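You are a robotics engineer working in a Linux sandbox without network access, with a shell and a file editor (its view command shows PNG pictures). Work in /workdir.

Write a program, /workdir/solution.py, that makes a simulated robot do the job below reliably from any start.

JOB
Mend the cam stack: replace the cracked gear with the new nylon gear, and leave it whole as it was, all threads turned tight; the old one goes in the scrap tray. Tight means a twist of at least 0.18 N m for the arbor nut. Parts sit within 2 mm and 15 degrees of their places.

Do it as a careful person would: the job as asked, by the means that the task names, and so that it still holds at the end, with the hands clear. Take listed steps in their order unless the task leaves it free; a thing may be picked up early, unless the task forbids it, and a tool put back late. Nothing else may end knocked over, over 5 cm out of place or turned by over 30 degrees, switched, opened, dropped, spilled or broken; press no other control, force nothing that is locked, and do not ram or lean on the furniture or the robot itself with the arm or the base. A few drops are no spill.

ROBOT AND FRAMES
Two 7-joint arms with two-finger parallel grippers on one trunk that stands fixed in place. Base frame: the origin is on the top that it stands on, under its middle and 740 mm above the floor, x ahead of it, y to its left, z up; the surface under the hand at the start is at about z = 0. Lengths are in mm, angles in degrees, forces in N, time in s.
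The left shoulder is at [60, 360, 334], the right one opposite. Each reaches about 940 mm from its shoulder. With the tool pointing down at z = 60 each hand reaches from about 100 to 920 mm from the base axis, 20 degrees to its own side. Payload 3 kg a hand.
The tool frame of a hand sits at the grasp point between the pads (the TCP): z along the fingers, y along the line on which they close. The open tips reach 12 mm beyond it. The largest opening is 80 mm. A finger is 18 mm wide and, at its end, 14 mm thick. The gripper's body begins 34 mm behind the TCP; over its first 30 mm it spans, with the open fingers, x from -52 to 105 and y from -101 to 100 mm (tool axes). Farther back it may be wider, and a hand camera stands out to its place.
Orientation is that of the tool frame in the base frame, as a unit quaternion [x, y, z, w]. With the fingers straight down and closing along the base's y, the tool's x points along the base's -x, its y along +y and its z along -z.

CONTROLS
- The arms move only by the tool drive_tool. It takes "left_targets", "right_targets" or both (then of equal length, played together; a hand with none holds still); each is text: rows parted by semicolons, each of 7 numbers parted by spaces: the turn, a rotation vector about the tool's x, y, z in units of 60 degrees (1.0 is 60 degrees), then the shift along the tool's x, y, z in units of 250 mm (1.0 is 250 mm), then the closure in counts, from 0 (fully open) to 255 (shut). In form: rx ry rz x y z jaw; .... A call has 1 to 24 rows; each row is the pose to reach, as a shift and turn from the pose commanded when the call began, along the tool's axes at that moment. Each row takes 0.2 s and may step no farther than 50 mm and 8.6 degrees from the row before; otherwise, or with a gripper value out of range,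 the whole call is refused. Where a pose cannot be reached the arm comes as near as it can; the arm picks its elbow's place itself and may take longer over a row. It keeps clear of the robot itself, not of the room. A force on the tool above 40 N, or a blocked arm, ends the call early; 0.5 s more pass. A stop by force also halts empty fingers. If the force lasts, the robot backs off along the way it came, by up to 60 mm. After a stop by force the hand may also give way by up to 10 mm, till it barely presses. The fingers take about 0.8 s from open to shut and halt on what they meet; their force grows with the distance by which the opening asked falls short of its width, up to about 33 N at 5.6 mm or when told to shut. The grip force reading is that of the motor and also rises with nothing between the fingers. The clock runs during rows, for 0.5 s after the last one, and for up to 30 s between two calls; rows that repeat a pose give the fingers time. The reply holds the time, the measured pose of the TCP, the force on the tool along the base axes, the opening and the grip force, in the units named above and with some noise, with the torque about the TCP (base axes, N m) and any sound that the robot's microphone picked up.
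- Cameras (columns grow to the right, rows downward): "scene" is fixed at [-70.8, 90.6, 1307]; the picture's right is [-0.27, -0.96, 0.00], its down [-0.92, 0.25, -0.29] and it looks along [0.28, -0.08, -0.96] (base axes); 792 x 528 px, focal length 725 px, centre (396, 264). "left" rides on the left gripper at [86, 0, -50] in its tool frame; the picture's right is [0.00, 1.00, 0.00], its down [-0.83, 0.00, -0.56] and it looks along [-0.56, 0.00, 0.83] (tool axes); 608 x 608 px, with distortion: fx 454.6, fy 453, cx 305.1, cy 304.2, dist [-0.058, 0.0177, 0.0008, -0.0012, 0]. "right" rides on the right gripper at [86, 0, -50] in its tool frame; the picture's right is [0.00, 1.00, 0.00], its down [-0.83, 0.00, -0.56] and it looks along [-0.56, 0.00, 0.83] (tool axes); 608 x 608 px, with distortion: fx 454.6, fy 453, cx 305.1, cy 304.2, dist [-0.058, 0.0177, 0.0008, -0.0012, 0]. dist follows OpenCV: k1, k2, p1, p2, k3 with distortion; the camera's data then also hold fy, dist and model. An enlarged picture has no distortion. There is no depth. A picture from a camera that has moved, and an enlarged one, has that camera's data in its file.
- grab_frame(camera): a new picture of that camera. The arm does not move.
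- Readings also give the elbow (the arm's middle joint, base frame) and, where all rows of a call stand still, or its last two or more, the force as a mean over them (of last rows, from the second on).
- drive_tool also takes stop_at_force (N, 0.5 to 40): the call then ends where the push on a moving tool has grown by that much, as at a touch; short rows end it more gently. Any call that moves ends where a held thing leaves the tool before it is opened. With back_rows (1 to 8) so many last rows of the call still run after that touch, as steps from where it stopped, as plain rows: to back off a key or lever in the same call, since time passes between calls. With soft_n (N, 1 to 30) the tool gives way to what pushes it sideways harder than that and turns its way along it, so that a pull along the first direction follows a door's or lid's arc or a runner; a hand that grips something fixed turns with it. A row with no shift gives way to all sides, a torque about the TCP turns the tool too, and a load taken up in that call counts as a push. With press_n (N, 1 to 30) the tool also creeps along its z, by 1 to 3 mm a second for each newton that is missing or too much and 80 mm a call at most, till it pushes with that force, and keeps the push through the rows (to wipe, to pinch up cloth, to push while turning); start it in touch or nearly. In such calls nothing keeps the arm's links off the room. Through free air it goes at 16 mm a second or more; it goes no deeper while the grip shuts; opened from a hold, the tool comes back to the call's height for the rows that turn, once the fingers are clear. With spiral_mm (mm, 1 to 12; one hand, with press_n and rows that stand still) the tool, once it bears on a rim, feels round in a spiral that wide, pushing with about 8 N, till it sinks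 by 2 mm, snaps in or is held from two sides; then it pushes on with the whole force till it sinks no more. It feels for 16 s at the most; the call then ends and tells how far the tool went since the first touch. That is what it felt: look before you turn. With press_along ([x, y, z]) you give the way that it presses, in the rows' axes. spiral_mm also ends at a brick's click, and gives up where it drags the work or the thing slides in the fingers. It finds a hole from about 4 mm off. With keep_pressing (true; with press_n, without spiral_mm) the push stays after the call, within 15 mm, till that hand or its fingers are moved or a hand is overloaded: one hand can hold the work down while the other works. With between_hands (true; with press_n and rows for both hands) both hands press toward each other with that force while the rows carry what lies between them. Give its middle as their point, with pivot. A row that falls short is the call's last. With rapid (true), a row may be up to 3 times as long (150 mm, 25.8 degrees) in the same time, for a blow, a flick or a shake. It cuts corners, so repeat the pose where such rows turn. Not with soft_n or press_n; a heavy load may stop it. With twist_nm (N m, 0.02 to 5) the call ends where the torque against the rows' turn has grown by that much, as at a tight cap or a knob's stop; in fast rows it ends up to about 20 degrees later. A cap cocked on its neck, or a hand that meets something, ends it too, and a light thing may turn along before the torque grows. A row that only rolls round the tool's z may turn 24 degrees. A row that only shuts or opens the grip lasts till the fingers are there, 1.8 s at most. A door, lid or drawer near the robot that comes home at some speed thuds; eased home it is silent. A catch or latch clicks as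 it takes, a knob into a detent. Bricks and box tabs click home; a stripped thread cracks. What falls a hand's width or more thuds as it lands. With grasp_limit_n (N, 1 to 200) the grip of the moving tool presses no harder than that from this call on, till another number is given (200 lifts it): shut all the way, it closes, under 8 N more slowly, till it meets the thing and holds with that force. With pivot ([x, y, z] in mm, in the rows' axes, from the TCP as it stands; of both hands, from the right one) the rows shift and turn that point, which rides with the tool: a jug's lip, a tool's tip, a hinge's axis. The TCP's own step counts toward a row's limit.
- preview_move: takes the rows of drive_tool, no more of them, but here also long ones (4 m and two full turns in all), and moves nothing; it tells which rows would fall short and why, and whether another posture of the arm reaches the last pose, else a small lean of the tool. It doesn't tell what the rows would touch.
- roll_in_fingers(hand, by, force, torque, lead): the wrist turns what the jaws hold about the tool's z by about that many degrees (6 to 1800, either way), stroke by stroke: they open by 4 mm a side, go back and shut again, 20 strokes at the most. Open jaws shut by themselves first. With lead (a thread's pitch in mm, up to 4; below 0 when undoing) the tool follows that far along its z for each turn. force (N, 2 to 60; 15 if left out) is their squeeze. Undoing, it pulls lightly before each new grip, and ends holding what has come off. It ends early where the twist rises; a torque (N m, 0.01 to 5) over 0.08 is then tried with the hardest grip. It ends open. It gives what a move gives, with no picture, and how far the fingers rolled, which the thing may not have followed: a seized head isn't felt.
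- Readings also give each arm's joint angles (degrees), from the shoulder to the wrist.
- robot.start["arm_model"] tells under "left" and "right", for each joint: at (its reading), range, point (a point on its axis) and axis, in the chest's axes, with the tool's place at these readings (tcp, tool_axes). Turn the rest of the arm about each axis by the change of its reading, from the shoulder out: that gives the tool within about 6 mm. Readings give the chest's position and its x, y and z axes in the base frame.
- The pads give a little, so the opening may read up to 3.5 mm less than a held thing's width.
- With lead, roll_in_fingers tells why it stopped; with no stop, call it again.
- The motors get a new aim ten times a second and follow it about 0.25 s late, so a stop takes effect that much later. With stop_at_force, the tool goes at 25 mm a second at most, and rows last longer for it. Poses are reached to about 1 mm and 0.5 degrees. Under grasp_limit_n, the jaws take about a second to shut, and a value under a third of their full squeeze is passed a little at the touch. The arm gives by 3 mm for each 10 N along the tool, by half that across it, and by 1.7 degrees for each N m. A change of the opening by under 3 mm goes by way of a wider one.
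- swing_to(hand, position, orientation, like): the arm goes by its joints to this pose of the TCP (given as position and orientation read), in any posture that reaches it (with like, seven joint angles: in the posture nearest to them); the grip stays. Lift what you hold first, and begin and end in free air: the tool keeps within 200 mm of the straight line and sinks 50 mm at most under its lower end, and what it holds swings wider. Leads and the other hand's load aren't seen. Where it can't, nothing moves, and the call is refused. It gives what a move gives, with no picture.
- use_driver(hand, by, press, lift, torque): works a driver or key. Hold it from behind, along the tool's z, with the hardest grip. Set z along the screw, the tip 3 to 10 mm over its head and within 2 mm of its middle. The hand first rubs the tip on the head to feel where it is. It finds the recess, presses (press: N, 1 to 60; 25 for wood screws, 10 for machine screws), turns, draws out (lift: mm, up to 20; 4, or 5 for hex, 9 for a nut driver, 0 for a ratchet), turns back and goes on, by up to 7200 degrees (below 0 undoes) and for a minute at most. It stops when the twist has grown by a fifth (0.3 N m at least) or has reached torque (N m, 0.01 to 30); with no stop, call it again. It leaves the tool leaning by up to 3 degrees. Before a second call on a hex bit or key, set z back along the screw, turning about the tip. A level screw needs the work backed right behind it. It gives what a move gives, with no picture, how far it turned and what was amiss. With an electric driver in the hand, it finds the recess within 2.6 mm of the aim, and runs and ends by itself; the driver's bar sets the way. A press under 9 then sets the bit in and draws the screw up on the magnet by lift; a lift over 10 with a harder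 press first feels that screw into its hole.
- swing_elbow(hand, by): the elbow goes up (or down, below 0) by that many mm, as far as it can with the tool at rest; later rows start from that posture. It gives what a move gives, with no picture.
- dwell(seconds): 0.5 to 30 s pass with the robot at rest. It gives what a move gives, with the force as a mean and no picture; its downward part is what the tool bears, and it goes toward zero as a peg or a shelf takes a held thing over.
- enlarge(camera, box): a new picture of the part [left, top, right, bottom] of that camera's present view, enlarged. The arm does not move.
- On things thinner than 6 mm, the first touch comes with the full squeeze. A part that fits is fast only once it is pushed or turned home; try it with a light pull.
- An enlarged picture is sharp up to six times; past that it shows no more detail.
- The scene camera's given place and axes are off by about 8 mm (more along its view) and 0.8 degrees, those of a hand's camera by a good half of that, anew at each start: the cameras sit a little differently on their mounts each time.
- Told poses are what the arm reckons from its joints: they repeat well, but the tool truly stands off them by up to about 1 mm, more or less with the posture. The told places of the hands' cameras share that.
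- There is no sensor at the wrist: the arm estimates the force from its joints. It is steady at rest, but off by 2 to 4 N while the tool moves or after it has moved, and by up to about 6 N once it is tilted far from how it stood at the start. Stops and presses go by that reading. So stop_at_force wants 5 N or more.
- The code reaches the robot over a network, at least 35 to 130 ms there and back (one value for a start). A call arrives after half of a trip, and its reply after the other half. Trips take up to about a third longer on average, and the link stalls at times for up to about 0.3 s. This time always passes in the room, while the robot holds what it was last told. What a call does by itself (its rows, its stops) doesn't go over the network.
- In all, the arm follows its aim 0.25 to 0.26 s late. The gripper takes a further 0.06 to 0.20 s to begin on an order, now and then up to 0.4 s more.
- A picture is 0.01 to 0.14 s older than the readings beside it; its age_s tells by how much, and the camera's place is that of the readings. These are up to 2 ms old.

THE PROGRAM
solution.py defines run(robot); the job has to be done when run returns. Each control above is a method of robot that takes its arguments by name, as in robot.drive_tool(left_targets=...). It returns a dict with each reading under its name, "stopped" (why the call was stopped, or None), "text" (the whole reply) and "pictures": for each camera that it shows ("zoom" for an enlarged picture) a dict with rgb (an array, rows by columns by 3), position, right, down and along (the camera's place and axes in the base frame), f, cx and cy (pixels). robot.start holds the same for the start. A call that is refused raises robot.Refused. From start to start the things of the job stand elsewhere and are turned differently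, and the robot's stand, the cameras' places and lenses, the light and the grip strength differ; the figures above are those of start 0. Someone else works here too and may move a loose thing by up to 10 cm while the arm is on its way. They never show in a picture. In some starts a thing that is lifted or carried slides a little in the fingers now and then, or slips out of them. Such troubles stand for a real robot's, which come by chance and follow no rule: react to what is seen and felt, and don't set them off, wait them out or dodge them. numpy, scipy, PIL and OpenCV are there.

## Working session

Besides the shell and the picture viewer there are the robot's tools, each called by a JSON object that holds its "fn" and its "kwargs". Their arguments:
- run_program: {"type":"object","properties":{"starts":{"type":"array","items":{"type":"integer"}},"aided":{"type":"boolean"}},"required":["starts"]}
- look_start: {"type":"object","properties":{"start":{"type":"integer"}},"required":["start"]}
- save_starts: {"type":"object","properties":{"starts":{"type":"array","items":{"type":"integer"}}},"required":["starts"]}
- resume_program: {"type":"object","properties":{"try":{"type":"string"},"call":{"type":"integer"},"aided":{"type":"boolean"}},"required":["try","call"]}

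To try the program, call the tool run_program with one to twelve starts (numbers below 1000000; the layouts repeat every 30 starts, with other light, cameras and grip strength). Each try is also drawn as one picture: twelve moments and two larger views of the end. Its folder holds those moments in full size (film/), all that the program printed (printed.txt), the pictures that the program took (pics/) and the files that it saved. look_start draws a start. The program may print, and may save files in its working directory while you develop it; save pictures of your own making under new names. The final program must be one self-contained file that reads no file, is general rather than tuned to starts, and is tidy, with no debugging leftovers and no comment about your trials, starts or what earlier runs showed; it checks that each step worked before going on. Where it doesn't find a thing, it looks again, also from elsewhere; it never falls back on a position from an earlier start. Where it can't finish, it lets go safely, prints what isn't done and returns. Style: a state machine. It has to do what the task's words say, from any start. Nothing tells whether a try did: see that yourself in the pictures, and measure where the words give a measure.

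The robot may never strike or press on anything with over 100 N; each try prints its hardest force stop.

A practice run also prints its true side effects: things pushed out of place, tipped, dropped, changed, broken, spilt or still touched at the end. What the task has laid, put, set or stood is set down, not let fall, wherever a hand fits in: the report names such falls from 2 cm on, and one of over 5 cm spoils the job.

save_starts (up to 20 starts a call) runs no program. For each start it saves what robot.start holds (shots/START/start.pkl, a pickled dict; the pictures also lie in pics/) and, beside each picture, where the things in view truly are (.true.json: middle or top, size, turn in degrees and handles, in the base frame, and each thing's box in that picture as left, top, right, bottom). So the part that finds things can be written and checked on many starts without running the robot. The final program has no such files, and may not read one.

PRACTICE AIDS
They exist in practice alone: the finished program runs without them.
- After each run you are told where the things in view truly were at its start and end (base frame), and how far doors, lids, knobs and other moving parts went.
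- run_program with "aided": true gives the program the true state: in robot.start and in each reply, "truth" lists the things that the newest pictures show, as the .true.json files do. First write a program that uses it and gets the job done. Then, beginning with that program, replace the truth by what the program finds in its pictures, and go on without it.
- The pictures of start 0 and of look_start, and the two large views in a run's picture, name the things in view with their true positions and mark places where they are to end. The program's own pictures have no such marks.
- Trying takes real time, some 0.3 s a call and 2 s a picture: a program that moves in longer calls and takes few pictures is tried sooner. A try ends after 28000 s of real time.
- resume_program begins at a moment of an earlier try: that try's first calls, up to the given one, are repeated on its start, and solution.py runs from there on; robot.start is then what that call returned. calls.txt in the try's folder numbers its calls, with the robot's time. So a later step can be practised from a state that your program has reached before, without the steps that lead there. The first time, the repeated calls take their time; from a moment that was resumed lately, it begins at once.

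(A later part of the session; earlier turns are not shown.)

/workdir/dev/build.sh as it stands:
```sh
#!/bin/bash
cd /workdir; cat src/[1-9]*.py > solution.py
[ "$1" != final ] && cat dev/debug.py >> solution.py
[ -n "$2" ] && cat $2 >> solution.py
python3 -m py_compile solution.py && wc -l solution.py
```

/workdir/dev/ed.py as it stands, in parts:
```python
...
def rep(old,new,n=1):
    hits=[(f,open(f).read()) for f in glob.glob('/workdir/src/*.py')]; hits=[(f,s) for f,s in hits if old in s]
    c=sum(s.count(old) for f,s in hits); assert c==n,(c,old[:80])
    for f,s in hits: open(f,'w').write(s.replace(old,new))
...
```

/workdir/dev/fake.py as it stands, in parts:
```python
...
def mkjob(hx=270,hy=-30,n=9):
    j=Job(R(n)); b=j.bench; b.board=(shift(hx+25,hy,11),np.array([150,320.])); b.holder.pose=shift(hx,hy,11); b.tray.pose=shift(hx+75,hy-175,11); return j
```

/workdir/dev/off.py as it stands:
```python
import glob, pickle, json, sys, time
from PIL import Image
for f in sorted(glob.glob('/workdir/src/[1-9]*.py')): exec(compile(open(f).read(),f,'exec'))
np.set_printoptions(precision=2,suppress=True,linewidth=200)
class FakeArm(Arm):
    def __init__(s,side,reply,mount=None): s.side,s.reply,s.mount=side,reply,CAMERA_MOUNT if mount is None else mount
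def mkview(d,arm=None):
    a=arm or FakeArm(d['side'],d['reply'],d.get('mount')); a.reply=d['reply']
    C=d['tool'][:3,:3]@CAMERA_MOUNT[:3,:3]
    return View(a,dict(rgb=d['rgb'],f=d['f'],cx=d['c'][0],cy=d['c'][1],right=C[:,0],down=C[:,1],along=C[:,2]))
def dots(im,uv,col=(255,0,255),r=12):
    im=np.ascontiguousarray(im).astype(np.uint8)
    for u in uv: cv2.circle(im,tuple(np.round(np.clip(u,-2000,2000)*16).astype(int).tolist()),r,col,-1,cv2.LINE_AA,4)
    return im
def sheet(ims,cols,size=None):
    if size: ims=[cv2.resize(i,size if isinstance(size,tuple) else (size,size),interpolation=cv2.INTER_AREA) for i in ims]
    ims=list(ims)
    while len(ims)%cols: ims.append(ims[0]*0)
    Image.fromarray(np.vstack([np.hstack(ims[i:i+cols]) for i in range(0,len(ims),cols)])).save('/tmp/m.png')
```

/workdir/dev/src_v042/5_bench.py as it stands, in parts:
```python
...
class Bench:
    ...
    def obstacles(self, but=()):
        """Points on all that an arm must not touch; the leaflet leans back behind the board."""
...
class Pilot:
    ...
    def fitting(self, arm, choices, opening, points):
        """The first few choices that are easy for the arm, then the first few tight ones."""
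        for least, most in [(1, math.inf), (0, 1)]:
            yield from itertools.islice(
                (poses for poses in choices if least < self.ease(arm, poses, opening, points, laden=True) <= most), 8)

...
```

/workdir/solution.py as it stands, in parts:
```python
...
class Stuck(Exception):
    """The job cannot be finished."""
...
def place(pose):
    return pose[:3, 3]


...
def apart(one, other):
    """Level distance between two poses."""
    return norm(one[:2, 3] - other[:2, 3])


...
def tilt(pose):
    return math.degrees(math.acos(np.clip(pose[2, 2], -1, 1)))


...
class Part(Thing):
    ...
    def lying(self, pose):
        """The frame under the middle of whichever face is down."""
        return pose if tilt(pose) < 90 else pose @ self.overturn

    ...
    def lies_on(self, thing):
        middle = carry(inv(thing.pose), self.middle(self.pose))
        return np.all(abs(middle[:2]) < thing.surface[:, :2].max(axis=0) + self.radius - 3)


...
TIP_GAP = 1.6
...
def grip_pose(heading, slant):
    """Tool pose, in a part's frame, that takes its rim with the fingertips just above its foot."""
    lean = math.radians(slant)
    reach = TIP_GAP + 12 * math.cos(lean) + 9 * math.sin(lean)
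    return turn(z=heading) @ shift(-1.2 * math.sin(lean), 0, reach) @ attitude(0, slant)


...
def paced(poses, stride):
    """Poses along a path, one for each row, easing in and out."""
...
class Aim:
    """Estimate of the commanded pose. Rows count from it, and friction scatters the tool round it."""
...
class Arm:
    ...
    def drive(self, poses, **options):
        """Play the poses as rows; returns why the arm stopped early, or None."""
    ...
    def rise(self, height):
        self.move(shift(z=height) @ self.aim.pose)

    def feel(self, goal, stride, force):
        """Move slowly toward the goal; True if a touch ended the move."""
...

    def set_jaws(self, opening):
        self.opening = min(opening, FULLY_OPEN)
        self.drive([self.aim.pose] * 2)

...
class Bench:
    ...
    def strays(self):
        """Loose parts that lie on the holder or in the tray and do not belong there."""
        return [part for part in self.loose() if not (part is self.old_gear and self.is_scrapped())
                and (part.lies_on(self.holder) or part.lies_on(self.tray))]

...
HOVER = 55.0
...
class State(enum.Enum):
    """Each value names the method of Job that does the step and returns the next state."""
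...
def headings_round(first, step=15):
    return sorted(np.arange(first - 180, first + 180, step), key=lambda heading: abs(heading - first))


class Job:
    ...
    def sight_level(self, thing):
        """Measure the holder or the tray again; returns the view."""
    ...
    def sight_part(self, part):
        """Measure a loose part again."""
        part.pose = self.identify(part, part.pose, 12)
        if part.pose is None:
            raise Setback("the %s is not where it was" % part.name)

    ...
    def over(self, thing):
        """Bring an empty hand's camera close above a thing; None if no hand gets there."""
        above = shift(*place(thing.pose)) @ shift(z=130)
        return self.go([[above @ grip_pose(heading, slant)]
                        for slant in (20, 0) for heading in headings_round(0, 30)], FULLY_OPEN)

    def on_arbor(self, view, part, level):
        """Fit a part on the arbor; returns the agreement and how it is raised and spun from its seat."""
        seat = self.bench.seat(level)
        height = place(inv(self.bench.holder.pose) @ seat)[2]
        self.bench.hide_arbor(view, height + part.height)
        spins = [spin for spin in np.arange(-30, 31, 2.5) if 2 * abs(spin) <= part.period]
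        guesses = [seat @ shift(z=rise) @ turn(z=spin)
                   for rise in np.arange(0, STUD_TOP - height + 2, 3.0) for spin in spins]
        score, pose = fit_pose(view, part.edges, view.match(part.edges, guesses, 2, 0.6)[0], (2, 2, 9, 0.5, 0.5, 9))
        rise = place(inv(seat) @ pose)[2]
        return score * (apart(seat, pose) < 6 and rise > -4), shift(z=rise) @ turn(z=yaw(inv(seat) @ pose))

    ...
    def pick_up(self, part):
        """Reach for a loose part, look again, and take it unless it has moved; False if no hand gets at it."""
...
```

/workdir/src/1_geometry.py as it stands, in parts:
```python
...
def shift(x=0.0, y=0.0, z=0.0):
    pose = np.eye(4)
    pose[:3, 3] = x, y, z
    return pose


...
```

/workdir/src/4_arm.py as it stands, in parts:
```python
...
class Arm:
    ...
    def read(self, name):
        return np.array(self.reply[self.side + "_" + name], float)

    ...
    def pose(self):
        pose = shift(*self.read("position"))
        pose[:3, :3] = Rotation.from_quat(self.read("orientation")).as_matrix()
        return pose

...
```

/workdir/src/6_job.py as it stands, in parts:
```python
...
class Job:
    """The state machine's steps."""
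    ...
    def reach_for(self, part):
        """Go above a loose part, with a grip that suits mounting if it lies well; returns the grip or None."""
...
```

```bash
cd /workdir && sed -n 251,730p src/6_job.py
```

```text
                raise Setback("the fingers met something beside the %s" % part.name)

    def close_on(self, part, pose, grip):
        """Take a part that lies at the pose."""
        arm = self.arm
        self.descend(part, grip, part.stance(pose)[:3, 2])
        if not arm.squeeze(part):
            raise Setback("the fingers did not get hold of the %s" % part.name)
        arm.load, arm.hold, part.pose = part, inv(arm.pose) @ pose, None

    def lift(self, height):
        """Raise the load gently; False if it is caught."""
        clear = shift(z=height) @ self.arm.aim.pose
        return not all(self.arm.feel(clear, 5, force=9) for _ in range(2))

    def reach_for(self, part):
        """Go above a loose part, with a grip that suits mounting if it lies well; returns the grip or None."""
        stance = part.stance(part.pose)
        headings = headings_round(heading_of(inv(stance) @ self.arm.pose), 10)

        def choices(headings, slants, rise=0):
            grips = [stance @ shift(z=rise) @ grip_pose(heading, slant) for slant in slants for heading in headings]
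            return [[shift(*stance[:3, 2] * HOVER) @ grip, grip] for grip in grips
                    if all(norm(step_to(grip, foiled)) > 20 for foiled in self.foiled_grips)]

        # Ways to grip, from roomy to tight: slants, added height, and how much wider the jaws open.
        ways = [([0], 1, GAPE), ([0, 20, 45], 1, 7), ([0, 10, -12, 30, -22, 45], 3, 6)]
        poses = None
        if on_edge(part.pose):
            headings = (0, 180, 12, -12, 168, -168)
            ways = [([0], part.radius - 10, GAPE), ([0, -10, -20, 10], part.radius - 7, 9)]
        elif part is not self.bench.old_gear and tilt(part.pose) < 10:
            ready = choices([0] if part.period else headings, [SLANT])
            poses = self.go(ready, part.width + GAPE, [part], self.arms[:1])
            if not poses:
                self.awkward_spots.append(place(stance))
        for slants, rise, gape in ways:
            poses = poses or self.go(choices(headings, slants, rise), part.width + gape, [part])
        return poses and poses[1]

    def pick_up(self, part):
        """Reach for a loose part, look again, and take it unless it has moved; False if no hand gets at it."""
        before, grip = part.pose, self.reach_for(part)
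        if grip is None:
            return False
        self.sight_part(part)
        if not part.period:
            part.pose = part.pose @ turn(z=yaw(inv(part.pose) @ before))
        if np.all(abs(step_to(before, part.pose)) < 6):
            self.foiled_grips.append(grip)
            self.close_on(part, part.pose, part.pose @ inv(before) @ grip)
            if not self.lift(35):
                raise Setback("the %s is caught" % self.let_go().name)
            self.foiled_grips.clear()
            self.sight_load()
        return True

    def lower(self, goal, stride):
        """Lower the load toward a pose of its own; returns by how much it stays above it."""
        arm = self.arm
        for _ in range(2):
            arm.feel(goal @ inv(arm.hold), stride, force=7)
            short = place(inv(goal) @ arm.pose @ arm.hold)[2] * np.sign(goal[2, 2])
            if short < 3 or arm.read("force")[2] > 7:
                break
        return short

    def let_go(self):
        part, self.arm.load = self.arm.load, None
        self.arm.set_jaws(part.width + 8)
        return part

    def set_down(self, tool):
        """Set the load down with the tool at that pose; one that settles from its edge is to be found anew."""
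        arm = self.arm
        goal = tool @ arm.hold
        arm.move(shift(z=21) @ tool)
        if self.lower(shift(z=4) @ goal, 3) > 3 or self.lower(shift(z=-1) @ goal, 1) > 8:
            self.bench.bumps.append(carry(goal, arm.load.surface))
            raise Setback("something is in the way of the %s" % arm.load.name)
        part = self.let_go()
        part.pose = None if on_edge(arm.hold) else goal
        arm.rise(HOVER)
        if part.pose is not None:
            self.sight_part(part)

    def placings(self, spots):
        """Choices that set the load on one of the spots (position, heading), the fingertips staying clear.

        The load comes down level, or rim first if the hand cannot lean far enough for that.
        """
        arm, slanted = self.arm, attitude(0, SLANT)
        grip = inv(arm.load.lying(slanted @ arm.hold)) @ slanted
        rim = turn(z=heading_of(grip)) @ shift(x=arm.load.radius)
        grip = rim @ turn(y=max(0, 180 - tilt(grip) - STEEPEST)) @ inv(rim) @ grip
        tips = min(0, carry(grip @ shift(z=3), corners(finger_boxes(arm.load.width)))[:, 2].min())
        tools = [shift(*spot) @ shift(z=-tips) @ turn(z=heading - heading_of(grip)) @ grip for spot, heading in spots]
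        return [[shift(z=HOVER) @ tool, tool] for tool in tools]

    def handy_ways(self, part, spots):
        """Spots and facings from which the right hand can take a part ready for mounting.

        Easy ones away from the board's edge come first, and of these the ones that spoil the fewest others.
        """
        opening, points, ways = part.width + GAPE, self.bench.obstacles(), []
        spoilt, middles = np.zeros(len(spots)), np.reshape(spots, (-1, 3)) + [0, 0, part.height / 2]
        for (index, spot), facing in itertools.product(enumerate(spots), range(-180, 180, 15)):
            grip = shift(*spot) @ grip_pose(facing, SLANT)
            ease = self.pilot.ease(self.arms[0], [grip, shift(z=HOVER) @ grip], opening, points)
            if ease > 0.2:
                ways.append((min(ease, 1.1 if self.bench.on_board(spot, 39) else 0.7), index, facing))
                spoilt += (ease > 0.6) * (gaps(grip, hand_boxes(opening), middles) < part.radius + 8)
        ways.sort(key=lambda way: (-way[0], spoilt[way[1]]))
        return [(spots[index], facing) for _, index, facing in ways]

    def mountable(self):
        """Whether the load sits in the fingers so that it can go onto the arbor."""
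        off = step_to(grip_pose(0, SLANT), inv(self.arm.hold))
        return bool(np.all(abs(off) < [4, 3, 5, 4, 5, 10]))

    def take_nut(self):
        """Feel for the top of the nut on the arbor, then bring the open fingers round it.

        The fingertips stay well above the top cam, which they would drag round otherwise.
        A nut that is well on its thread is gripped toward the holder's site, which eases the holder back there.
        Returns how far the nut stands above its seat.
        """
        bench, nut = self.bench, self.bench.nut
        seat = shift(*place(bench.seat(len(bench.stack) - 1)))
        tops = [seat @ shift(z=nut.height - TIP_GAP) @ grip_pose(heading, 0) for heading in headings_round(-65, 30)]
        poses = self.go([[shift(z=16) @ top, shift(z=-12) @ top, top] for top in tops], nut.radius, but=[bench.holder])
        if not poses:
            raise Stuck("no hand gets at the nut")
        arm, top = self.arm, poses[-1]
        arm.set_jaws(nut.radius)
        arm.feel(shift(z=-5) @ top, 1, force=8)
        rise = place(arm.pose)[2] - place(top)[2]
        if rise < -SEATED:
            raise Setback("the fingers do not feel the nut")
        arm.move(shift(z=rise + 5) @ top)
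        arm.set_jaws(nut.width + GAPE)
        back = np.clip(2 * (self.site - place(seat)[:2]), -1.6, 1.6) * (rise < THREADED)
        self.descend(nut, shift(*back, rise + TIP_GAP + NUT_LIFT - nut.height) @ top, seat[:3, 2])
        return rise

    def leave_nut(self):
        self.arm.set_jaws(self.bench.nut.width + GAPE)
        self.arm.rise(26)

    def slide_on(self, goal, stride, slack):
        """Lower the load along the arbor, feeling for the way if it catches; True if it got there."""
        arm = self.arm
        if self.lower(goal, stride) <= slack:
            return True
        arm.feel_round()
        held = arm.pose @ arm.hold
        arm.hold = inv(arm.pose) @ shift(*(place(goal) - place(held))[:2]) @ held
        return self.lower(goal, stride) <= slack

    # -- states

    def start(self):
        """Survey the bench and calibrate the working hand's camera on the holder."""
        bench, plans, views = self.bench, [], []
        for arm in self.arms:
            arm.rise(max(0, 400 - place(arm.pose)[2]))
        for station in STATIONS:
            plan = self.survey(station)
            if plan:
                plans.append(plan)
                bench.set_board(plans)
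                for thing in bench.missing():
                    self.spot(plan, thing)
                if bench.holder.pose is not None:
                    views.append(self.look(bench.holder.middle(bench.holder.pose), bench.holder.radius + 4))
        if not plans:
            raise Stuck("the arm reaches no survey pose")
        if len(views) > 1:
            for view in views:
                bench.hide_stack(view, len(bench.stack))
            bench.holder.pose = levelled(calibrate_on_thing(self.arm, views, bench.holder.edges, bench.holder.pose))
        return State.CHOOSE

    def choose(self):
        """Pick the next step from where the parts are."""
        bench, load, level = self.bench, self.arm.load, len(self.bench.stack)
        if bench.missing():
            return State.SEARCH
        if load is bench.old_gear:
            return State.SCRAP
        if load and tilt(self.arm.hold) < 90 and not on_edge(self.arm.hold):
            return State.TURN_OVER
        if load:
            due = level == self.placed and load is self.wanted[level]
            return State.MOUNT if due and self.mountable() else State.PARK
        return State.CLEAR_AWAY if bench.strays() else State.PROCEED

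    def clear_away(self):
        """Pick up a part that has fallen onto the holder or into the tray, if a hand gets at it yet."""
        return State.CHOOSE if any(self.pick_up(part) for part in self.bench.strays()) else State.PROCEED

    def proceed(self):
        """With empty hands, take the stack further down or further up."""
        level = len(self.bench.stack)
        if level > self.placed:
            return State.APPRAISE
        return State.INSPECT if level == len(self.wanted) and self.bench.is_scrapped() else State.FETCH

    def search(self):
        """Look for whatever is missing: on the arbor, then from one survey pose after another."""
        bench = self.bench
        parts = [thing for thing in bench.missing() if isinstance(thing, Part) and not self.arm.load]
        if bench.holder.pose is not None and bench.nut not in bench.stack:
            for part in parts:
                self.spot_on_arbor(part)
        for station in 2 * (STATIONS + FURTHER_STATIONS):
            plan = self.survey(station) if bench.missing() else None
            for thing in bench.missing() if plan else []:
                self.spot(plan, thing)
        if bench.missing():
            raise Stuck("the %s is nowhere to be seen" % bench.missing()[0].name)
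        for part in parts:
            if part in bench.loose() and self.over(part):
                self.sight_part(part)
        return State.CHOOSE

    def appraise(self):
        """Look at the uppermost part on the arbor and decide whether it stays."""
        self.sight_top()
        belongs = self.bench.stack == self.wanted[:self.placed + 1]
        if self.bench.nut in self.bench.stack:
            return State.SCREW_DOWN if belongs else State.UNSCREW
        if not belongs or place(self.top)[2] > SEATED or abs(yaw(self.top)) > SQUARE:
            return State.LIFT_OFF
        self.placed += 1
        return State.CHOOSE

    def unscrew(self):
        """Turn the nut off its thread and lift it clear."""
        for _ in range(6):
            rise, arm = self.take_nut(), self.arm
            if rise > THREADED:
                arm.roll(by=270, force=30, lead=PITCH)  # a nut that only rests on the thread binds if turned back
            arm.roll(by=-ROLL, force=30, lead=-PITCH)
            if arm.holds(self.bench.nut) and arm.squeeze(self.bench.nut):
                arm.load, arm.hold = self.bench.stack.pop(), inv(shift(z=NUT_LIFT) @ grip_pose(0, 0))
                return self.draw_off()
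            self.leave_nut()
        raise Setback("the nut did not come off")

    def draw_off(self):
        """Raise the load until it is clear of the stud."""
        arm, bench = self.arm, self.bench
        below = STUD_TOP - place(inv(bench.holder.pose) @ arm.pose @ arm.hold)[2]
        if not self.lift(below + 3):
            bench.stack.append(self.let_go())
            raise Setback("the %s sticks on the arbor" % bench.stack[-1].name)
        arm.rise(17)
        self.sight_load()
        return State.CHOOSE

    def lift_off(self):
        """Take the uppermost cam or gear off the arbor."""
        bench = self.bench
        part, rise, spin = bench.stack[-1], place(self.top)[2], yaw(self.top)
        pose = bench.seat(len(bench.stack) - 1) @ shift(z=rise * (rise > SEATED)) @ turn(z=spin * (abs(spin) > SQUARE))
        grip = pose @ grip_pose(0, SLANT)
        above = shift(z=STUD_TOP + 30 - place(inv(bench.holder.pose) @ pose)[2]) @ grip
        if not self.go([[above, grip]], part.width + GAPE, but=[bench.holder]):
            raise Stuck("no hand gets at the %s" % part.name)
        self.close_on(part, pose, grip)
        bench.stack.pop()
        return self.draw_off()

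    def park(self):
        """Lay the load on a free spot of the board, from where it can be taken for mounting."""
        arm, part = self.arm, self.arm.load
        spots = [spot for spot in self.bench.free_spots(part)
                 if all(norm(spot - awkward) > 40 for awkward in self.awkward_spots)]
        skews = [heading_of(inv(part.lying(arm.pose @ arm.hold)) @ arm.pose)] if part.period else (0, -90, 180)
        handy = [(spot, facing + skew) for spot, facing in self.handy_ways(part, spots) for skew in skews]
        anyhow = itertools.product(spots, headings_round(heading_of(arm.pose), 45))
        poses = self.go(self.placings(handy), part.width + 8) or self.go(self.placings(anyhow), part.width + 8)
        if not poses:
            raise Stuck("there is no free spot for the %s" % part.name)
        self.set_down(poses[1])
        return State.CHOOSE

    def scrap(self):
        """Lay the cracked gear in the middle of the scrap tray."""
        tray = self.bench.tray
        for _ in range(3):
            before = tray.pose
            middle = carry(before, [0, 0, TRAY_FLOOR])
            spots = [(middle, heading) for heading in headings_round(heading_of(self.arm.pose))]
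            choices = [[shift(z=35) @ hover, tool] for hover, tool in self.placings(spots)]
            poses = self.go(choices, self.arm.load.width + 8)
            if not poses or any(part.lies_on(tray) for part in self.bench.loose()):
                return State.PARK
            self.sight_level(tray)
            if norm(step_to(before, tray.pose)) < 6:
                self.sight_load()
                self.set_down(self.placings([(carry(tray.pose, [0, 0, TRAY_FLOOR]), heading_of(poses[1]))])[0][1])
                break
        return State.CHOOSE

    def fetch(self):
        """Pick up the part that is due."""
        bench = self.bench
        part = self.wanted[len(bench.stack)] if bench.is_scrapped() else bench.old_gear
        if not self.pick_up(part):
            raise Stuck("no hand gets at the %s" % part.name)
        return State.CHOOSE

    def turn_over(self):
        """Pass a part that is held by its underside to the other hand, which takes it by its top."""
        giver, part, pilot = self.arm, self.arm.load, self.pilot
        taker = next(arm for arm in self.arms if arm is not giver)
        for arm in (giver, taker):
            pilot.untangle(arm)
        self.use(taker)
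        self.use(giver)
        offer, free_face = pilot.station(giver, *MEETING) @ turn(z=45), part.lying(giver.hold)
        grips = [offer @ free_face @ grip_pose(heading_of(inv(free_face)) + across, 0) for across in (90, -90)]
        grip = max(grips, key=lambda tool: tool[2, 0])
        taker.opening = part.width + GAPE
        if not all(pilot.travel(arm, tool @ shift(z=-STANDOFF)) for arm, tool in ((giver, offer), (taker, grip))):
            raise Stuck("the hands do not meet to turn the %s over" % part.name)
        giver.move(offer)
        taker.move(grip @ shift(z=-part.height - 10))
        taker.feel(grip, 2, force=12)
        if taker.squeeze(part):
            taker.load, taker.hold, giver.load = part, inv(taker.pose) @ giver.pose @ giver.hold, None
            self.use(taker)
        empty = giver if taker.load else taker
        empty.set_jaws(part.width + GAPE)
        for arm in (empty, self.arm):
            arm.move(arm.aim.pose @ shift(z=-STANDOFF))
            pilot.untangle(arm)
        if empty is taker:
            raise Setback("the %s hand did not take over the %s" % (taker.side, part.name))
        self.sight_load()
        return State.CHOOSE

    def mount(self):
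        """Put the load onto the arbor: a gear or a cam down to its seat, the nut onto the stud."""
        bench, arm, part = self.bench, self.arm, self.arm.load
        if not self.go([[bench.holder.pose @ shift(z=STUD_TOP + 22) @ inv(arm.hold)]], part.width):
            raise Stuck("the hand does not get the %s over the arbor" % part.name)
        if not (self.sight_load() and self.mountable()):
            return State.PARK
        self.sight_level(bench.holder)
        arbor = bench.holder.pose @ turn(z=RETRY_SPINS[self.misfits % len(RETRY_SPINS)])
        seat = place(inv(arbor) @ bench.seat(len(bench.stack)))[2]
        # A bore's flat passes close to the stud, so the part starts down a little to that side.
        aside = -0.9 * (part is not bench.nut)
        # Each stage: shift along the holder's x, height, stride, and how far short it may end.
        stages = [(0, STUD_TOP - 6, 1, 4)] if part is bench.nut else [
            (aside, SHOULDER + 6, 1.5, 3), (0, SHOULDER - 5, 1.2, 3), (0, seat + 2, 4, 7), (0, seat - 0.7, 1, 9)]
        for height in (11, 4):
            arm.move(arbor @ shift(aside, 0, STUD_TOP + height) @ inv(arm.hold))
        for x, height, stride, slack in stages:
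            if not self.slide_on(arbor @ shift(x, 0, height), stride, slack):
                self.misfits += 1
                raise Setback("the %s did not go onto the arbor" % part.name)
        self.misfits = 0
        bench.stack.append(self.let_go())
        arm.rise(arbor[2, 3] + STUD_TOP + 45 - place(arm.pose)[2])
        return State.CHOOSE

    def screw_down(self):
        """Run the nut down its thread until the twist rises."""
        for _ in range(4):
            self.take_nut()
            stopped = self.arm.roll(by=ROLL, force=30, lead=PITCH, torque=TIGHT + 0.06)
            self.leave_nut()
            if stopped:
                break
        return State.TIGHTEN

    def tighten(self):
        """Feel that the nut is down on the stack, twist it with the full grip and prove the torque."""
        if self.take_nut() > SEATED:
            self.placed -= 1
            raise Setback("the nut has not come down onto the stack")
        arm, grip = self.arm, self.arm.aim.pose
        for _ in range(3):
            arm.set_jaws(0)
            arm.drive([grip @ turn(z=angle) for angle in range(3, TWIST + 1, 3)], twist_nm=0.6)
            arm.set_jaws(self.bench.nut.width + GAPE)
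            arm.move(grip)
        stopped = arm.roll(by=180, force=30, lead=PITCH, torque=TIGHT + 0.03)
        self.leave_nut()
        if "torque asked" not in (stopped or ""):
            raise Setback("the nut is not tight yet")
        self.placed += 1
        return State.CHOOSE

    def inspect(self):
        """See that the top cam has kept its turn under the nut, and that the cracked gear lies in the tray."""
        bench, cams = self.bench, len(self.cam_order)
        view = self.sight_top()
        view.hide(carry(bench.seat(cams + 1), bench.nut.surface * [1.05, 1.05, 1]))
        score, off = self.on_arbor(view, self.cam_order[-1], cams)
        if score > FOUND and abs(yaw(off)) > SQUARE + 3:
            self.placed = 1
            raise Setback("the cams have turned with the nut")
        if self.over(bench.tray):
            self.sight_level(bench.tray)
            self.sight_part(bench.old_gear)
        return State.RETIRE if bench.is_scrapped() else State.CHOOSE

    def recover(self):
        """Get the hand free and up after a step that failed."""
        arm = self.arm
        if not arm.load:
            arm.set_jaws(float(arm.read("width")) + 8)
        arm.feel(shift(z=max(20, BOARD_TOP + STUD_TOP + 45 - place(arm.pose)[2])) @ arm.pose, 5, force=15)
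        return State.CHOOSE if self.bench.board else State.START

    def give_up(self):
        """Lay what is held on a free spot."""
        self.recover()
        if self.arm.load:
            self.park()
        return State.RETIRE

    def unload(self):
        """Lower what is held straight down until something bears it, and let go."""
        arm = self.arm
        if arm.load:
            arm.feel(shift(z=BOARD_TOP - arm.pose[2, 3]) @ arm.aim.pose, 3, force=8)
            self.let_go()
            arm.rise(HOVER)
        return State.RETIRE

    def retire(self):
        """Take the hands away."""
        for arm in self.arms:
            self.pilot.rest(arm)
        return State.REPORT

    def report(self):
        """Say what has been done and what has not."""
        undone = ["the %s is not in its place on the arbor" % part.name for part in self.wanted[self.placed:-1]]
        undone += ["the arbor nut is not tight on the mended stack"] * (self.placed < len(self.wanted))
        undone += ["the cracked gear is not in the scrap tray"] * (not self.bench.is_scrapped())
        print("Not done: %s." % "; ".join(undone) if undone else
              "Done: the stack stands on the nylon gear, its nut is tight, and the cracked gear is in the tray.")
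        return State.END


# Where a state of the wind-down leads if it fails.
LAST_RESORTS = {State.GIVE_UP: State.UNLOAD, State.UNLOAD: State.RETIRE, State.RETIRE: State.REPORT}


def run(robot):
    job, state, steps, setbacks = Job(robot), State.START, 0, 0
    while state is not State.END:
        steps += 1
        try:
            if steps == MOST_STEPS:
                raise Stuck("the job makes no headway")
            state = getattr(job, state.value)()
        except (Setback, robot.Refused) as trouble:
            print("Setback: %s" % trouble)
            setbacks += 1
            state = LAST_RESORTS.get(state, State.RECOVER if setbacks < MOST_SETBACKS else State.GIVE_UP)
        except Stuck as trouble:
            print("Cannot go on: %s" % trouble)
            state = LAST_RESORTS.get(state, State.GIVE_UP)
```

```bash
cd /workdir && cp -r src dev/src_v049 && dev/build.sh final && cp solution.py dev/solution_v049.py && cat dev/fake.py && ls runs | tail -12 && cat dev/x_nutres2.py
```

```text
1838 solution.py
exec(open('/workdir/dev/off.py').read())
class R:
    class Refused(Exception): pass
    def __init__(s,n=9): s.start=pickle.load(open(f'/workdir/shots/{n}/start.pkl','rb'))
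def mkjob(hx=270,hy=-30,n=9):
    j=Job(R(n)); b=j.bench; b.board=(shift(hx+25,hy,11),np.array([150,320.])); b.holder.pose=shift(hx,hy,11); b.tray.pose=shift(hx+75,hy-175,11); return j
046_start66
046_start67
047_start62
048_start63
049_start61
049_start68
049_start69
049_start70
049_start71
049_start72
049_start73
049_start74

_run2 = run
def run(robot):
    robot.start['pictures'] = {c: robot.grab_frame(camera=c)['pictures'][c] for c in ('left', 'right')}
    _run2(robot)
_ji = Job.__init__
def ji(s, robot):
    _ji(s, robot); s.bench.stack.pop()
Job.__init__ = ji
def fetch(s):
    log('== fetch')
    if not s.pick_up(s.bench.nut): raise Stuck('no hand gets at the nut')
    return State.END if s.arm.load and s.mountable() else State.CHOOSE
Job.fetch = fetch
Job.proceed = lambda s: State.FETCH
Job.give_up = lambda s: State.END
MOST_SETBACKS = 4
```

```bash
cd /workdir && for s in 68 73 74; do d=runs/049_start$s; ls $d | head -20; tail -n 12 $d/log.txt | cut -c1-260; done
```

```text
calls.txt
film
film.png
log.txt
pics
printed.txt
solution.py
views.pkl
  v32 fit_part arbor nut 0.21 (302.6 148.0 24.8 y6.0 t140.6) 0.8s
  v32 fit_nut_on_edge arbor nut 0.20 (303.5 146.7 19.6 y9.9 t90.0) 1.3s
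  v33 fit_part arbor nut 0.15 (305.3 82.0 13.5 y-3.1 t32.3) 0.8s
  v33 fit_nut_on_edge arbor nut 0.19 (299.5 82.0 16.1 y-0.1 t90.0) 1.4s
    drive r t372.0  [249.7, 230.0, 330.6] h30.2 s30.1 F [1.9, -1.3, 0.0] Tz 0.17 w 79.6 q [92, 4, -17, 121, -33, 38, -112]  
  v35 fit_part arbor nut 0.28 (302.4 125.8 -0.2 y-0.0 t0.0) 0.8s
  v35 fit_nut_on_edge arbor nut 0.22 (302.7 136.6 -1.3 y20.0 t90.0) 1.5s
  v36 fit_part arbor nut 0.10 (305.2 131.9 -7.1 y0.0 t0.0) 0.7s
  v36 fit_nut_on_edge arbor nut 0.30 (302.8 138.0 2.4 y21.2 t90.0) 1.2s
  v37 fit_part arbor nut 0.29 (166.5 337.0 19.6 y-0.0 t0.0) 0.8s
  v37 fit_nut_on_edge arbor nut 0.66 (154.0 338.6 17.2 y-79.7 t90.0) 1.5s
== fetch
calls.txt
film
film.png
log.txt
pics
printed.txt
solution.py
views.pkl
  v38 fit_nut_on_edge arbor nut 0.15 (351.1 -136.6 30.0 y15.7 t90.0) 1.3s
    drive r t538.6  [339.9, 20.1, 339.8] h20.0 s20.0 F [-0.7, 0.2, 2.8] Tz 0.09 w 79.9 q [56, -21, 1, 144, -18, 42, -132]  
  v40 fit_part arbor nut 0.42 (306.8 -173.9 29.6 y-5.1 t139.8) 0.8s
  v40 fit_nut_on_edge arbor nut 0.14 (321.2 -171.9 20.8 y18.2 t90.0) 1.4s
  v41 fit_part arbor nut 0.24 (356.0 111.9 23.6 y0.0 t0.0) 0.8s
  v41 fit_nut_on_edge arbor nut 0.12 (357.9 128.5 19.8 y-6.8 t90.0) 1.4s
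  v42 fit_part arbor nut 0.29 (247.0 -74.8 -6.3 y-0.0 t0.0) 0.8s
  v42 fit_nut_on_edge arbor nut 0.79 (254.9 -58.0 31.9 y-0.6 t90.0) 1.4s
    drive r t550.0  [252.2, -58.9, 170.8] h-60.0 s19.8 F [-0.5, 0.7, 2.1] Tz -0.02 w 79.9 q [44, -10, 19, 156, -18, 46, -43]  
  v43 fit_part arbor nut -0.15 (251.7 -89.6 26.8 y-0.6 t90.0) 0.7s
  v43 fit_nut_on_edge arbor nut 0.57 (252.7 -59.6 29.6 y0.2 t90.0) 0.7s
== fetch
calls.txt
film
film.png
log.txt
pics
printed.txt
solution.py
views.pkl
    drive r t659.7  [315.9, 70.0, 156.0] h0.2 s39.6 F [0.9, 0.2, -1.0] Tz 0.08 w 80.1 q [40, 9, 26, 140, -76, 41, -51]  
  v42 fit_level arbor holder 0.89 (318.2 69.8 10.4 y0.0 t0.0) 0.0s
  v42 fit_part arbor nut -0.16 (318.6 64.0 90.5 y-5.8 t41.7) 1.1s
  v42 on_arbor arbor nut 0.14 rise 0.87 (3.1 -0.3 84.9 y0.0 t0.0)
    drive r t664.0  [370.1, -169.7, 340.1] h-20.2 s14.0 F [1.2, 0.1, -1.9] Tz 0.08 w 80.1 q [40, -38, -3, 155, -17, 56, -114]  
  v44 fit_part arbor nut 0.31 (355.1 114.0 -3.0 y0.0 t0.0) 0.8s
  v44 fit_nut_on_edge arbor nut 0.25 (354.1 125.5 -0.7 y-8.7 t90.0) 1.4s
  v45 fit_part arbor nut 0.98 (414.1 -84.6 13.7 y0.0 t0.0) 0.1s
    drive r t669.4  [414.0, -84.5, 159.9] h-0.1 s20.2 F [1.3, -0.4, -0.7] Tz 0.19 w 80.1 q [34, -1, 2, 154, -47, 16, -100]  
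  v46 fit_part arbor nut 0.72 (413.9 -84.5 13.3 y0.0 t0.0) 0.6s
== clear_away None t 669.4
== fetch
```

```bash
cd /workdir && ls runs/049_start74/film runs/049_start74/pics | head -40; for s in 73 74 68; do grep -E "fit_level (scrap|arbor)" runs/049_start$s/log.txt | tail -4 | cut -c1-120; grep -E "fit_level scrap" runs/049_start$s/log.txt | tail -1 | cut -c1-120; grep -E "fit_part nylon" runs/049_start$s/log.txt | tail -1 | cut -c1-120;  done; cat dev/off.py; cat dev/x_nutloop.py
```

```text
runs/049_start74/film:
00_0s.png
01_19s.png
02_31s.png
03_113s.png
04_200s.png
05_278s.png
06_332s.png
07_372s.png
08_450s.png
09_530s.png
10_591s.png
11_670s.png

runs/049_start74/pics:
000_left.json
000_left.png
000_right.json
000_right.png
000_scene.json
000_scene.png
010_zoom.json
010_zoom.png
011_zoom.json
011_zoom.png
012_zoom.json
012_zoom.png
013_zoom.json
013_zoom.png
014_zoom.json
014_zoom.png
015_zoom.json
015_zoom.png
019_zoom.json
019_zoom.png
020_zoom.json
020_zoom.png
023_zoom.json
023_zoom.png
024_zoom.json
  v3 fit_level scrap tray 0.88 (343.1 -121.4 11.0 y109.2 t0.0) 0.0s
  v10 fit_level arbor holder 0.87 (319.9 69.5 11.0 y-0.2 t0.0) 0.0s
  v15 fit_level arbor holder 0.89 (319.2 69.2 10.8 y-0.3 t0.0) 0.0s
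  v32 fit_level arbor holder 0.87 (319.1 69.2 10.8 y-0.3 t0.0) 0.0s
  v3 fit_level scrap tray 0.88 (343.1 -121.4 11.0 y109.2 t0.0) 0.0s
  v4 fit_part nylon gear 0.86 (221.2 -70.5 10.8 y56.2 t0.4) 0.3s
  v27 fit_level arbor holder 0.87 (318.5 69.8 10.4 y-0.0 t0.0) 0.0s
  v28 fit_level arbor holder 0.89 (318.4 69.8 10.4 y-0.0 t0.0) 0.0s
  v30 fit_level arbor holder 0.90 (318.3 69.9 10.4 y-0.0 t0.0) 0.0s
  v42 fit_level arbor holder 0.89 (318.2 69.8 10.4 y0.0 t0.0) 0.0s
  v3 fit_level scrap tray 0.96 (392.8 -105.5 10.8 y0.4 t0.0) 0.0s
  v4 fit_part nylon gear 0.78 (191.0 -45.8 11.6 y-147.9 t23.7) 1.1s
  v1 fit_level scrap tray 0.92 (278.9 -73.6 10.8 y56.6 t0.0) 0.2s
  v3 fit_level scrap tray 0.83 (277.9 -72.9 10.7 y56.6 t0.0) 0.0s
  v10 fit_level arbor holder 0.83 (269.4 119.9 10.8 y-0.1 t0.0) 0.0s
  v15 fit_level arbor holder 0.85 (269.0 119.7 10.8 y-0.1 t0.0) 0.0s
  v3 fit_level scrap tray 0.83 (277.9 -72.9 10.7 y56.6 t0.0) 0.0s
  v4 fit_part nylon gear 0.85 (150.9 -37.6 10.5 y137.2 t0.3) 0.4s
import glob, pickle, json, sys, time
from PIL import Image
for f in sorted(glob.glob('/workdir/src/[1-9]*.py')): exec(compile(open(f).read(),f,'exec'))
np.set_printoptions(precision=2,suppress=True,linewidth=200)
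class FakeArm(Arm):
    def __init__(s,side,reply,mount=None): s.side,s.reply,s.mount=side,reply,CAMERA_MOUNT if mount is None else mount
def mkview(d,arm=None):
    a=arm or FakeArm(d['side'],d['reply'],d.get('mount')); a.reply=d['reply']
    C=d['tool'][:3,:3]@CAMERA_MOUNT[:3,:3]
    return View(a,dict(rgb=d['rgb'],f=d['f'],cx=d['c'][0],cy=d['c'][1],right=C[:,0],down=C[:,1],along=C[:,2]))
def dots(im,uv,col=(255,0,255),r=12):
    im=np.ascontiguousarray(im).astype(np.uint8)
    for u in uv: cv2.circle(im,tuple(np.round(np.clip(u,-2000,2000)*16).astype(int).tolist()),r,col,-1,cv2.LINE_AA,4)
    return im
def sheet(ims,cols,size=None):
    if size: ims=[cv2.resize(i,size if isinstance(size,tuple) else (size,size),interpolation=cv2.INTER_AREA) for i in ims]
    ims=list(ims)
    while len(ims)%cols: ims.append(ims[0]*0)
    Image.fromarray(np.vstack([np.hstack(ims[i:i+cols]) for i in range(0,len(ims),cols)])).save('/tmp/m.png')

_follow = Arm.follow
DROP = {'n': 0, 'on': False}
def follow(s, *legs):
    if 'rng' not in DROP:
        DROP['rng'] = np.random.default_rng(int(s.robot.start['pictures']['scene']['rgb'].sum()) + 2)
    if s.load and len(legs) == 3 and DROP['on'] and s.side == 'right':
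        poses = [p for leg in legs for p in paced(leg, 30)]
        if DROP['rng'].random() < 0.6 and len(poses) > 5 and place(s.pose)[2] < 200:
            DROP['n'] += 1
            k = int(DROP['rng'].integers(1, len(poses) - 1))
            if k > 12: s.drive(poses[:k - 6]); poses = poses[k - 6:]; k = 6
            a = s.rows(poses[:k + 2]); s.opening = s.load.width + 5; b = s.rows(poses[:k + 2]); key = list(a)[0]
            s.reply = s.robot.drive_tool(**{key: '; '.join(a[key].split('; ')[:k] + b[key].split('; ')[k:])}); s.aim = Aim(s.pose)
            print('TEST DROP', place(s.pose).round()); log('!! TEST DROP', s.load.name, place(s.pose).round())
            s.set_jaws(0); s.check_load()
    return _follow(s, *legs)
Arm.follow = follow
def armed(f):
    def g(s):
        DROP['on'] = True
        try: return f(s)
        finally: DROP['on'] = False
    return g
def mount(s):
    s.go([[s.bench.holder.pose @ shift(z=STUD_TOP + 22) @ inv(s.arm.hold)]], 27); return State.PARK
def fetch(s):
    log('== fetch')
    if not s.pick_up(s.bench.nut): raise Stuck('no hand gets at the nut')
    return State.CHOOSE
_choose, _proceed = Job.choose, Job.proceed
def choose(s):
    st = _choose(s)
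    if st is State.PARK and s.mountable(): return State.MOUNT if DROP['n'] < 6 else State.GIVE_UP
    return st
Job.mount, Job.park, Job.fetch, Job.choose = armed(mount), armed(Job.park), fetch, choose
Job.proceed = lambda s: _proceed(s) if s.bench.nut in s.bench.stack else State.FETCH
Job.give_up = lambda s: State.END
```

```bash
cd /workdir && python3 - <<'E'
import glob
from PIL import Image
ims=[]
for s in (73,74,68):
    f=sorted(glob.glob(f'runs/049_start{s}/pics/*_zoom.png'))[-1]
    ims.append(Image.open(f).convert('RGB').resize((400,400)))
for s in (73,74,68):
    f=sorted(glob.glob(f'runs/049_start{s}/film/*.png'))[-1]
    im=Image.open(f).convert('RGB'); print(im.size); ims.append(im.resize((400,400*im.size[1]//im.size[0])))
W=Image.new('RGB',(1200,720))
for i,im in enumerate(ims): W.paste(im,(400*(i%3),400*(i//3)))
W.save('/tmp/m.png')
E
```

```text
(640, 400)
(640, 400)
(640, 400)
```

View /tmp/m.png

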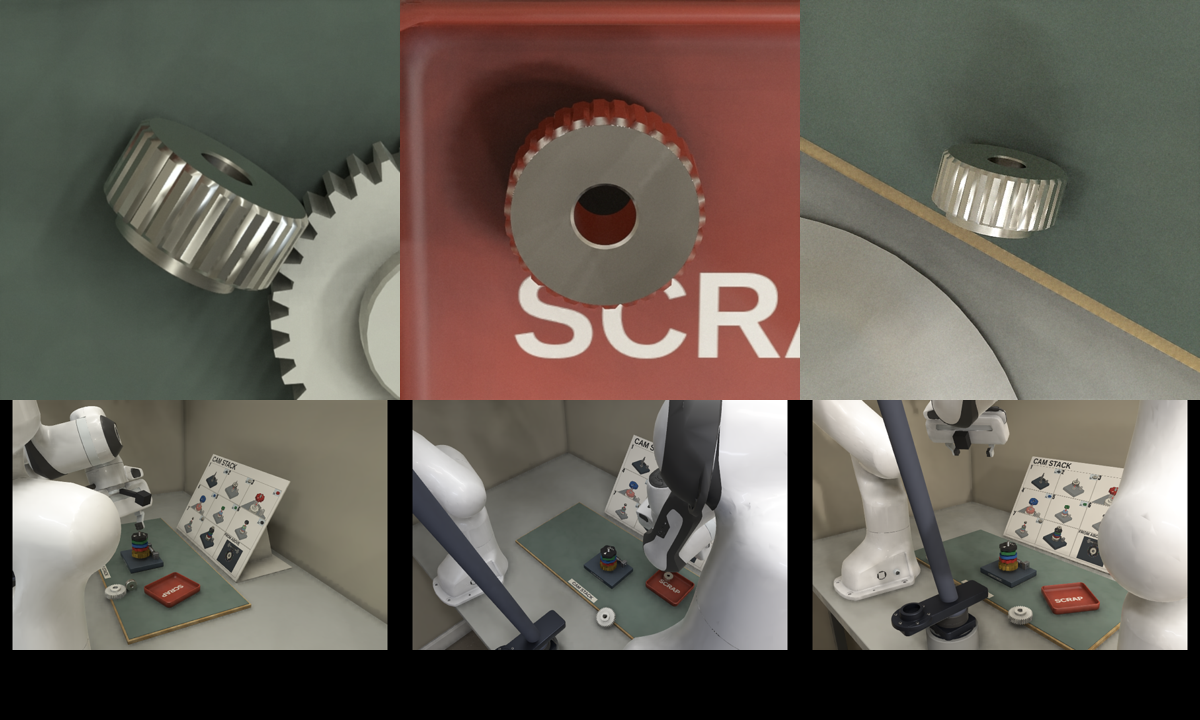

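```bash
cd /workdir && for d in runs/0{2,3,4}*; do if ! grep -q "TEST" $d/printed.txt $d/solution.py 2>/dev/null; then echo "$d $(grep -c . $d/calls.txt) | $(cut -c1-70 $d/printed.txt | grep -vE '^Done' | head -3 | tr '\n' ';')"; fi; done | cut -c1-230
```

```text
runs/020_start0 24 | cpu 4;Traceback (most recent call last):;  File "<frozen runpy>", line 203, in _run_module_as_main;
runs/020_start11 53 | held, tilt of hold 180 left;cpu 5;Traceback (most recent call last):;
runs/021_start0 42 | held, tilt of hold 180 right;cpu 4;Traceback (most recent call last):;
runs/021_start11 69 | held, tilt of hold 180 right;cpu 7;Traceback (most recent call last):;
runs/022_start0 170 | held, tilt of hold 180 right;turned 0 left;parked (189.3 -151.4 29.0 y-150.1 t180.0);
runs/028_start31 33 | cpu 10;Traceback (most recent call last):;  File "<frozen runpy>", line 203, in _run_module_as_main;
runs/028_start60 24 | cpu 4;Traceback (most recent call last):;  File "<frozen runpy>", line 203, in _run_module_as_main;
runs/028_start62 53 | cpu 11;Traceback (most recent call last):;  File "<frozen runpy>", line 203, in _run_module_as_main;
runs/029_start31 456 | cpu 78;
runs/029_start60 445 | Setback: the black cam slipped out of the fingers;Setback: the nylon gear slipped out of the fingers;cpu 84;
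runs/029_start62 435 | cpu 85;
runs/029_start63 444 | cpu 72;
runs/029_start64 482 | Setback: the red cam is not where it was;cpu 82;
runs/029_start65 451 | cpu 82;
runs/029_start70 433 | cpu 80;
runs/029_start71 499 | Setback: the red cam slipped out of the fingers;Setback: the red cam slipped out of the fingers;Setback: the nylon gear is not where it was;
runs/029_start73 508 | Setback: the red cam slipped out of the fingers;Setback: the fingers did not get hold of the blue cam;Setback: the blue cam is not where it was;
runs/029_start74 432 | cpu 84;
runs/030_start60 524 | Setback: the arbor nut slipped out of the fingers;Setback: the green cam is not where it was;Setback: the arbor nut slipped out of the fingers;
runs/030_start61 448 | cpu 73;
runs/030_start66 461 | Setback: the nylon gear is not where it was;cpu 81;
runs/030_start67 470 | Setback: the arbor nut slipped out of the fingers;cpu 88;
runs/030_start68 426 | cpu 71;
runs/030_start69 511 | Setback: the fingers did not get hold of the blue cam;Setback: the blue cam is not where it was;cpu 91;
runs/030_start72 463 | Setback: the black cam is not where it was;cpu 90;
runs/030_start73 481 | Setback: the blue cam slipped out of the fingers;Setback: the nylon gear is not where it was;cpu 94;
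runs/031_start15 441 | 
runs/031_start16 448 | Setback: the black cam is not where it was;
runs/031_start17 452 | Setback: the blue cam is not where it was;
runs/031_start18 450 | 
runs/031_start19 423 | 
runs/031_start20 423 | Setback: the red cam slipped out of the fingers;
runs/031_start21 467 | 
runs/031_start22 415 | 
runs/031_start23 410 | 
runs/031_start24 471 | 
runs/032_start15 499 | Setback: the green cam is not where it was;cpu 92;
runs/032_start60 425 | cpu 71;
runs/032_start65 449 | cpu 77;
runs/032_start71 474 | cpu 82;
runs/032_start73 505 | Setback: the arbor nut slipped out of the fingers;Setback: the black cam is not where it was;cpu 85;
runs/032_start74 472 | Setback: the green cam is not where it was;cpu 92;
runs/033_start73 84 | held True;stopped False 9.700000000000017 [-0.4  0.2 -0.7] 27.4;
runs/034_start15 446 | cpu 94;
runs/034_start60 472 | Setback: the red cam slipped out of the fingers;Setback: the fingers did not get hold of the green cam;Setback: the green cam is not where it was;
runs/034_start63 471 | cpu 97;
runs/034_start64 446 | cpu 83;
runs/034_start65 444 | cpu 97;
runs/034_start73 461 | Setback: the nylon gear slipped out of the fingers;cpu 101;
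runs/035_start15 453 | start nut -32.0 holder -90.0 h -64.9 Tz 0.0;None;rolled nut -123.0 holder -90.0 h -155.6 Tz 0.04;
runs/036_start65 451 | start nut -68.0 holder -90.0 h -64.9 Tz 0.1 F [ 0.4  1.6 -0.4] g 0.0;the twist at the wrist rose to the torque asked for;0.08 nut 113.0 holder -90.0 h 175.6 Tz 0.04 F [ 0.1  0.9 -1.5] g 0.0;
runs/038_start60 97 | cpu 2;Traceback (most recent call last):;  File "<frozen runpy>", line 203, in _run_module_as_main;
runs/039_start60 410 | Setback: the arbor nut is not on the arbor;Cannot go on: no hand gets at the arbor nut;Not done: the arbor nut is not tight on the mended stack.;
runs/042_start100 432 | 
runs/042_start101 452 | 
runs/042_start107 407 | 
runs/042_start110 409 | 
runs/042_start112 409 | 
runs/042_start25 491 | 
runs/042_start26 425 | 
runs/042_start27 482 | Setback: the black cam is not where it was;
runs/042_start28 518 | Setback: the red cam slipped out of the fingers;Setback: the nylon gear is not where it was;Setback: the arbor nut slipped out of the fingers;
runs/042_start29 489 | Setback: the blue cam slipped out of the fingers;Setback: the blue cam slipped out of the fingers;
runs/043_start28 600 | cpu 42;
runs/044_start28 576 | cpu 32;
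runs/045_start28 632 | cpu 50;
runs/047_start62 274 | cpu 74;
runs/048_start63 458 | cpu 59;
```

```bash
cd /workdir && cat > /tmp/t.py <<'E'
exec(open('/workdir/dev/fake.py').read())
j=mkjob(); b=j.bench
def go(s,choices,opening,but=(),arms=None):
    pts=b.obstacles(but)
    for arm in arms or s.arms[:1]:
        for p in s.pilot.fitting(arm,choices,opening,pts): return p
Job.go=go
b.stack=b.stack[:2]
for part in (b.nut,b.cams[3],b.new_gear):
    lim=np.array([46,51])-part.radius+1
    print(part.name,lim)
    for x in np.linspace(0,lim[0],6):
        row=''
        for y in np.linspace(0,lim[1],6):
            part.pose=b.tray.pose@shift(x,y,4)
            row+='#' if j.reach_for(part) is not None else '.'
        print(row)
    part.pose=None
E
python3 /tmp/t.py; tail -3 runs/049_start74/calls.txt | cut -c1-150
```

```text
arbor nut [33 38]
######
######
######
###...
###...
###...
black cam [23 28]
######
#####.
###...
###...
##....
##....
nylon gear [21 26]
######
#####.
###...
###...
##....
##....
262 666.9 s preview_move
263 669.4 s drive_tool
264 669.5 s enlarge
```

```bash
cd /workdir && cat dev/ed.py && python3 - <<'E'
exec(open('dev/ed.py').read())
rep('''    def lower(self, goal, stride):''','''    def drag_inward(self, part):
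        """Slide a part from the tray's wall to its middle under the fingertips; False if it does not lie so."""
        tray, face = self.bench.tray, part.lying(part.pose) @ shift(z=part.height - TIP_GAP)
        inward = shift(*(place(tray.pose) - place(face))[:2])
        tops = [shift(*place(face)) @ grip_pose(heading, 0) for heading in headings_round(-65, 30)]
        choices = [[shift(z=16) @ top, top, inward @ top] for top in tops]
        poses = tilt(face) < 5 and 12 < apart(face, tray.pose) < 52 and self.go(choices, 0, but=[part])
        if not poses:
            return False
        self.arm.feel(shift(z=-5) @ poses[1], 1, force=6)
        self.arm.rub(inward @ self.arm.aim.pose)
        self.arm.rise(HOVER)
        part.pose = inward @ part.pose
        self.sight_in_tray(part)
        return True

    def lower(self, goal, stride):''')
rep('''    def set_jaws(self, opening):''','''    def rub(self, goal):
        """Go sideways to the goal, bearing down lightly."""
        self.drive(paced([self.aim.pose, goal], 3), press_n=5)
        self.aim = Aim(self.pose)

    def set_jaws(self, opening):''')
rep('''    def on_arbor(self, view, part, level):''','''    def sight_in_tray(self, part):
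        """Measure the tray and a part in it again."""
        if self.over(self.bench.tray):
            self.sight_level(self.bench.tray)
            self.sight_part(part)

    def on_arbor(self, view, part, level):''')
rep('''        if self.over(bench.tray):
            self.sight_level(bench.tray)
            self.sight_part(bench.old_gear)
''','''        self.sight_in_tray(bench.old_gear)
''')
rep('''        return State.CHOOSE if any(self.pick_up(part) for part in self.bench.strays()) else State.PROCEED
''','''        handled = any(self.pick_up(part) or self.drag_inward(part) for part in self.bench.strays())
        return State.CHOOSE if handled else State.PROCEED
''')
rep('''        if not self.pick_up(part):
            raise Stuck("no hand gets at the %s" % part.name)
''','''        if part is bench.old_gear and any(stray is not part and stray.lies_on(bench.tray) for stray in bench.strays()):
            raise Stuck("a good part lies in the scrap tray where no hand gets at it")
        if not self.pick_up(part):
            raise Stuck("no hand gets at the %s" % part.name)
''')
E
dev/build.sh debug dev/x_nutres2.py; grep -n "drag_inward\|def rub\|sight_in_tray" solution.py | head
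```

```text
import glob
def rep(old,new,n=1):
    hits=[(f,open(f).read()) for f in glob.glob('/workdir/src/*.py')]; hits=[(f,s) for f,s in hits if old in s]
    c=sum(s.count(old) for f,s in hits); assert c==n,(c,old[:80])
    for f,s in hits: open(f,'w').write(s.replace(old,new))
def between(a,b,new):
    hits=[(f,open(f).read()) for f in glob.glob('/workdir/src/*.py')]; hits=[(f,s) for f,s in hits if a in s]
    assert len(hits)==1 and hits[0][1].count(a)==1,(len(hits),a); f,s=hits[0]; i=s.index(a); j=s.index(b,i+1) if b else len(s)
    open(f,'w').write(s[:i]+new+s[j:])
1951 solution.py
831:    def rub(self, goal):
1296:    def sight_in_tray(self, part):
1436:    def drag_inward(self, part):
1449:        self.sight_in_tray(part)
1594:        handled = any(self.pick_up(part) or self.drag_inward(part) for part in self.bench.strays())
1805:        self.sight_in_tray(bench.old_gear)
```

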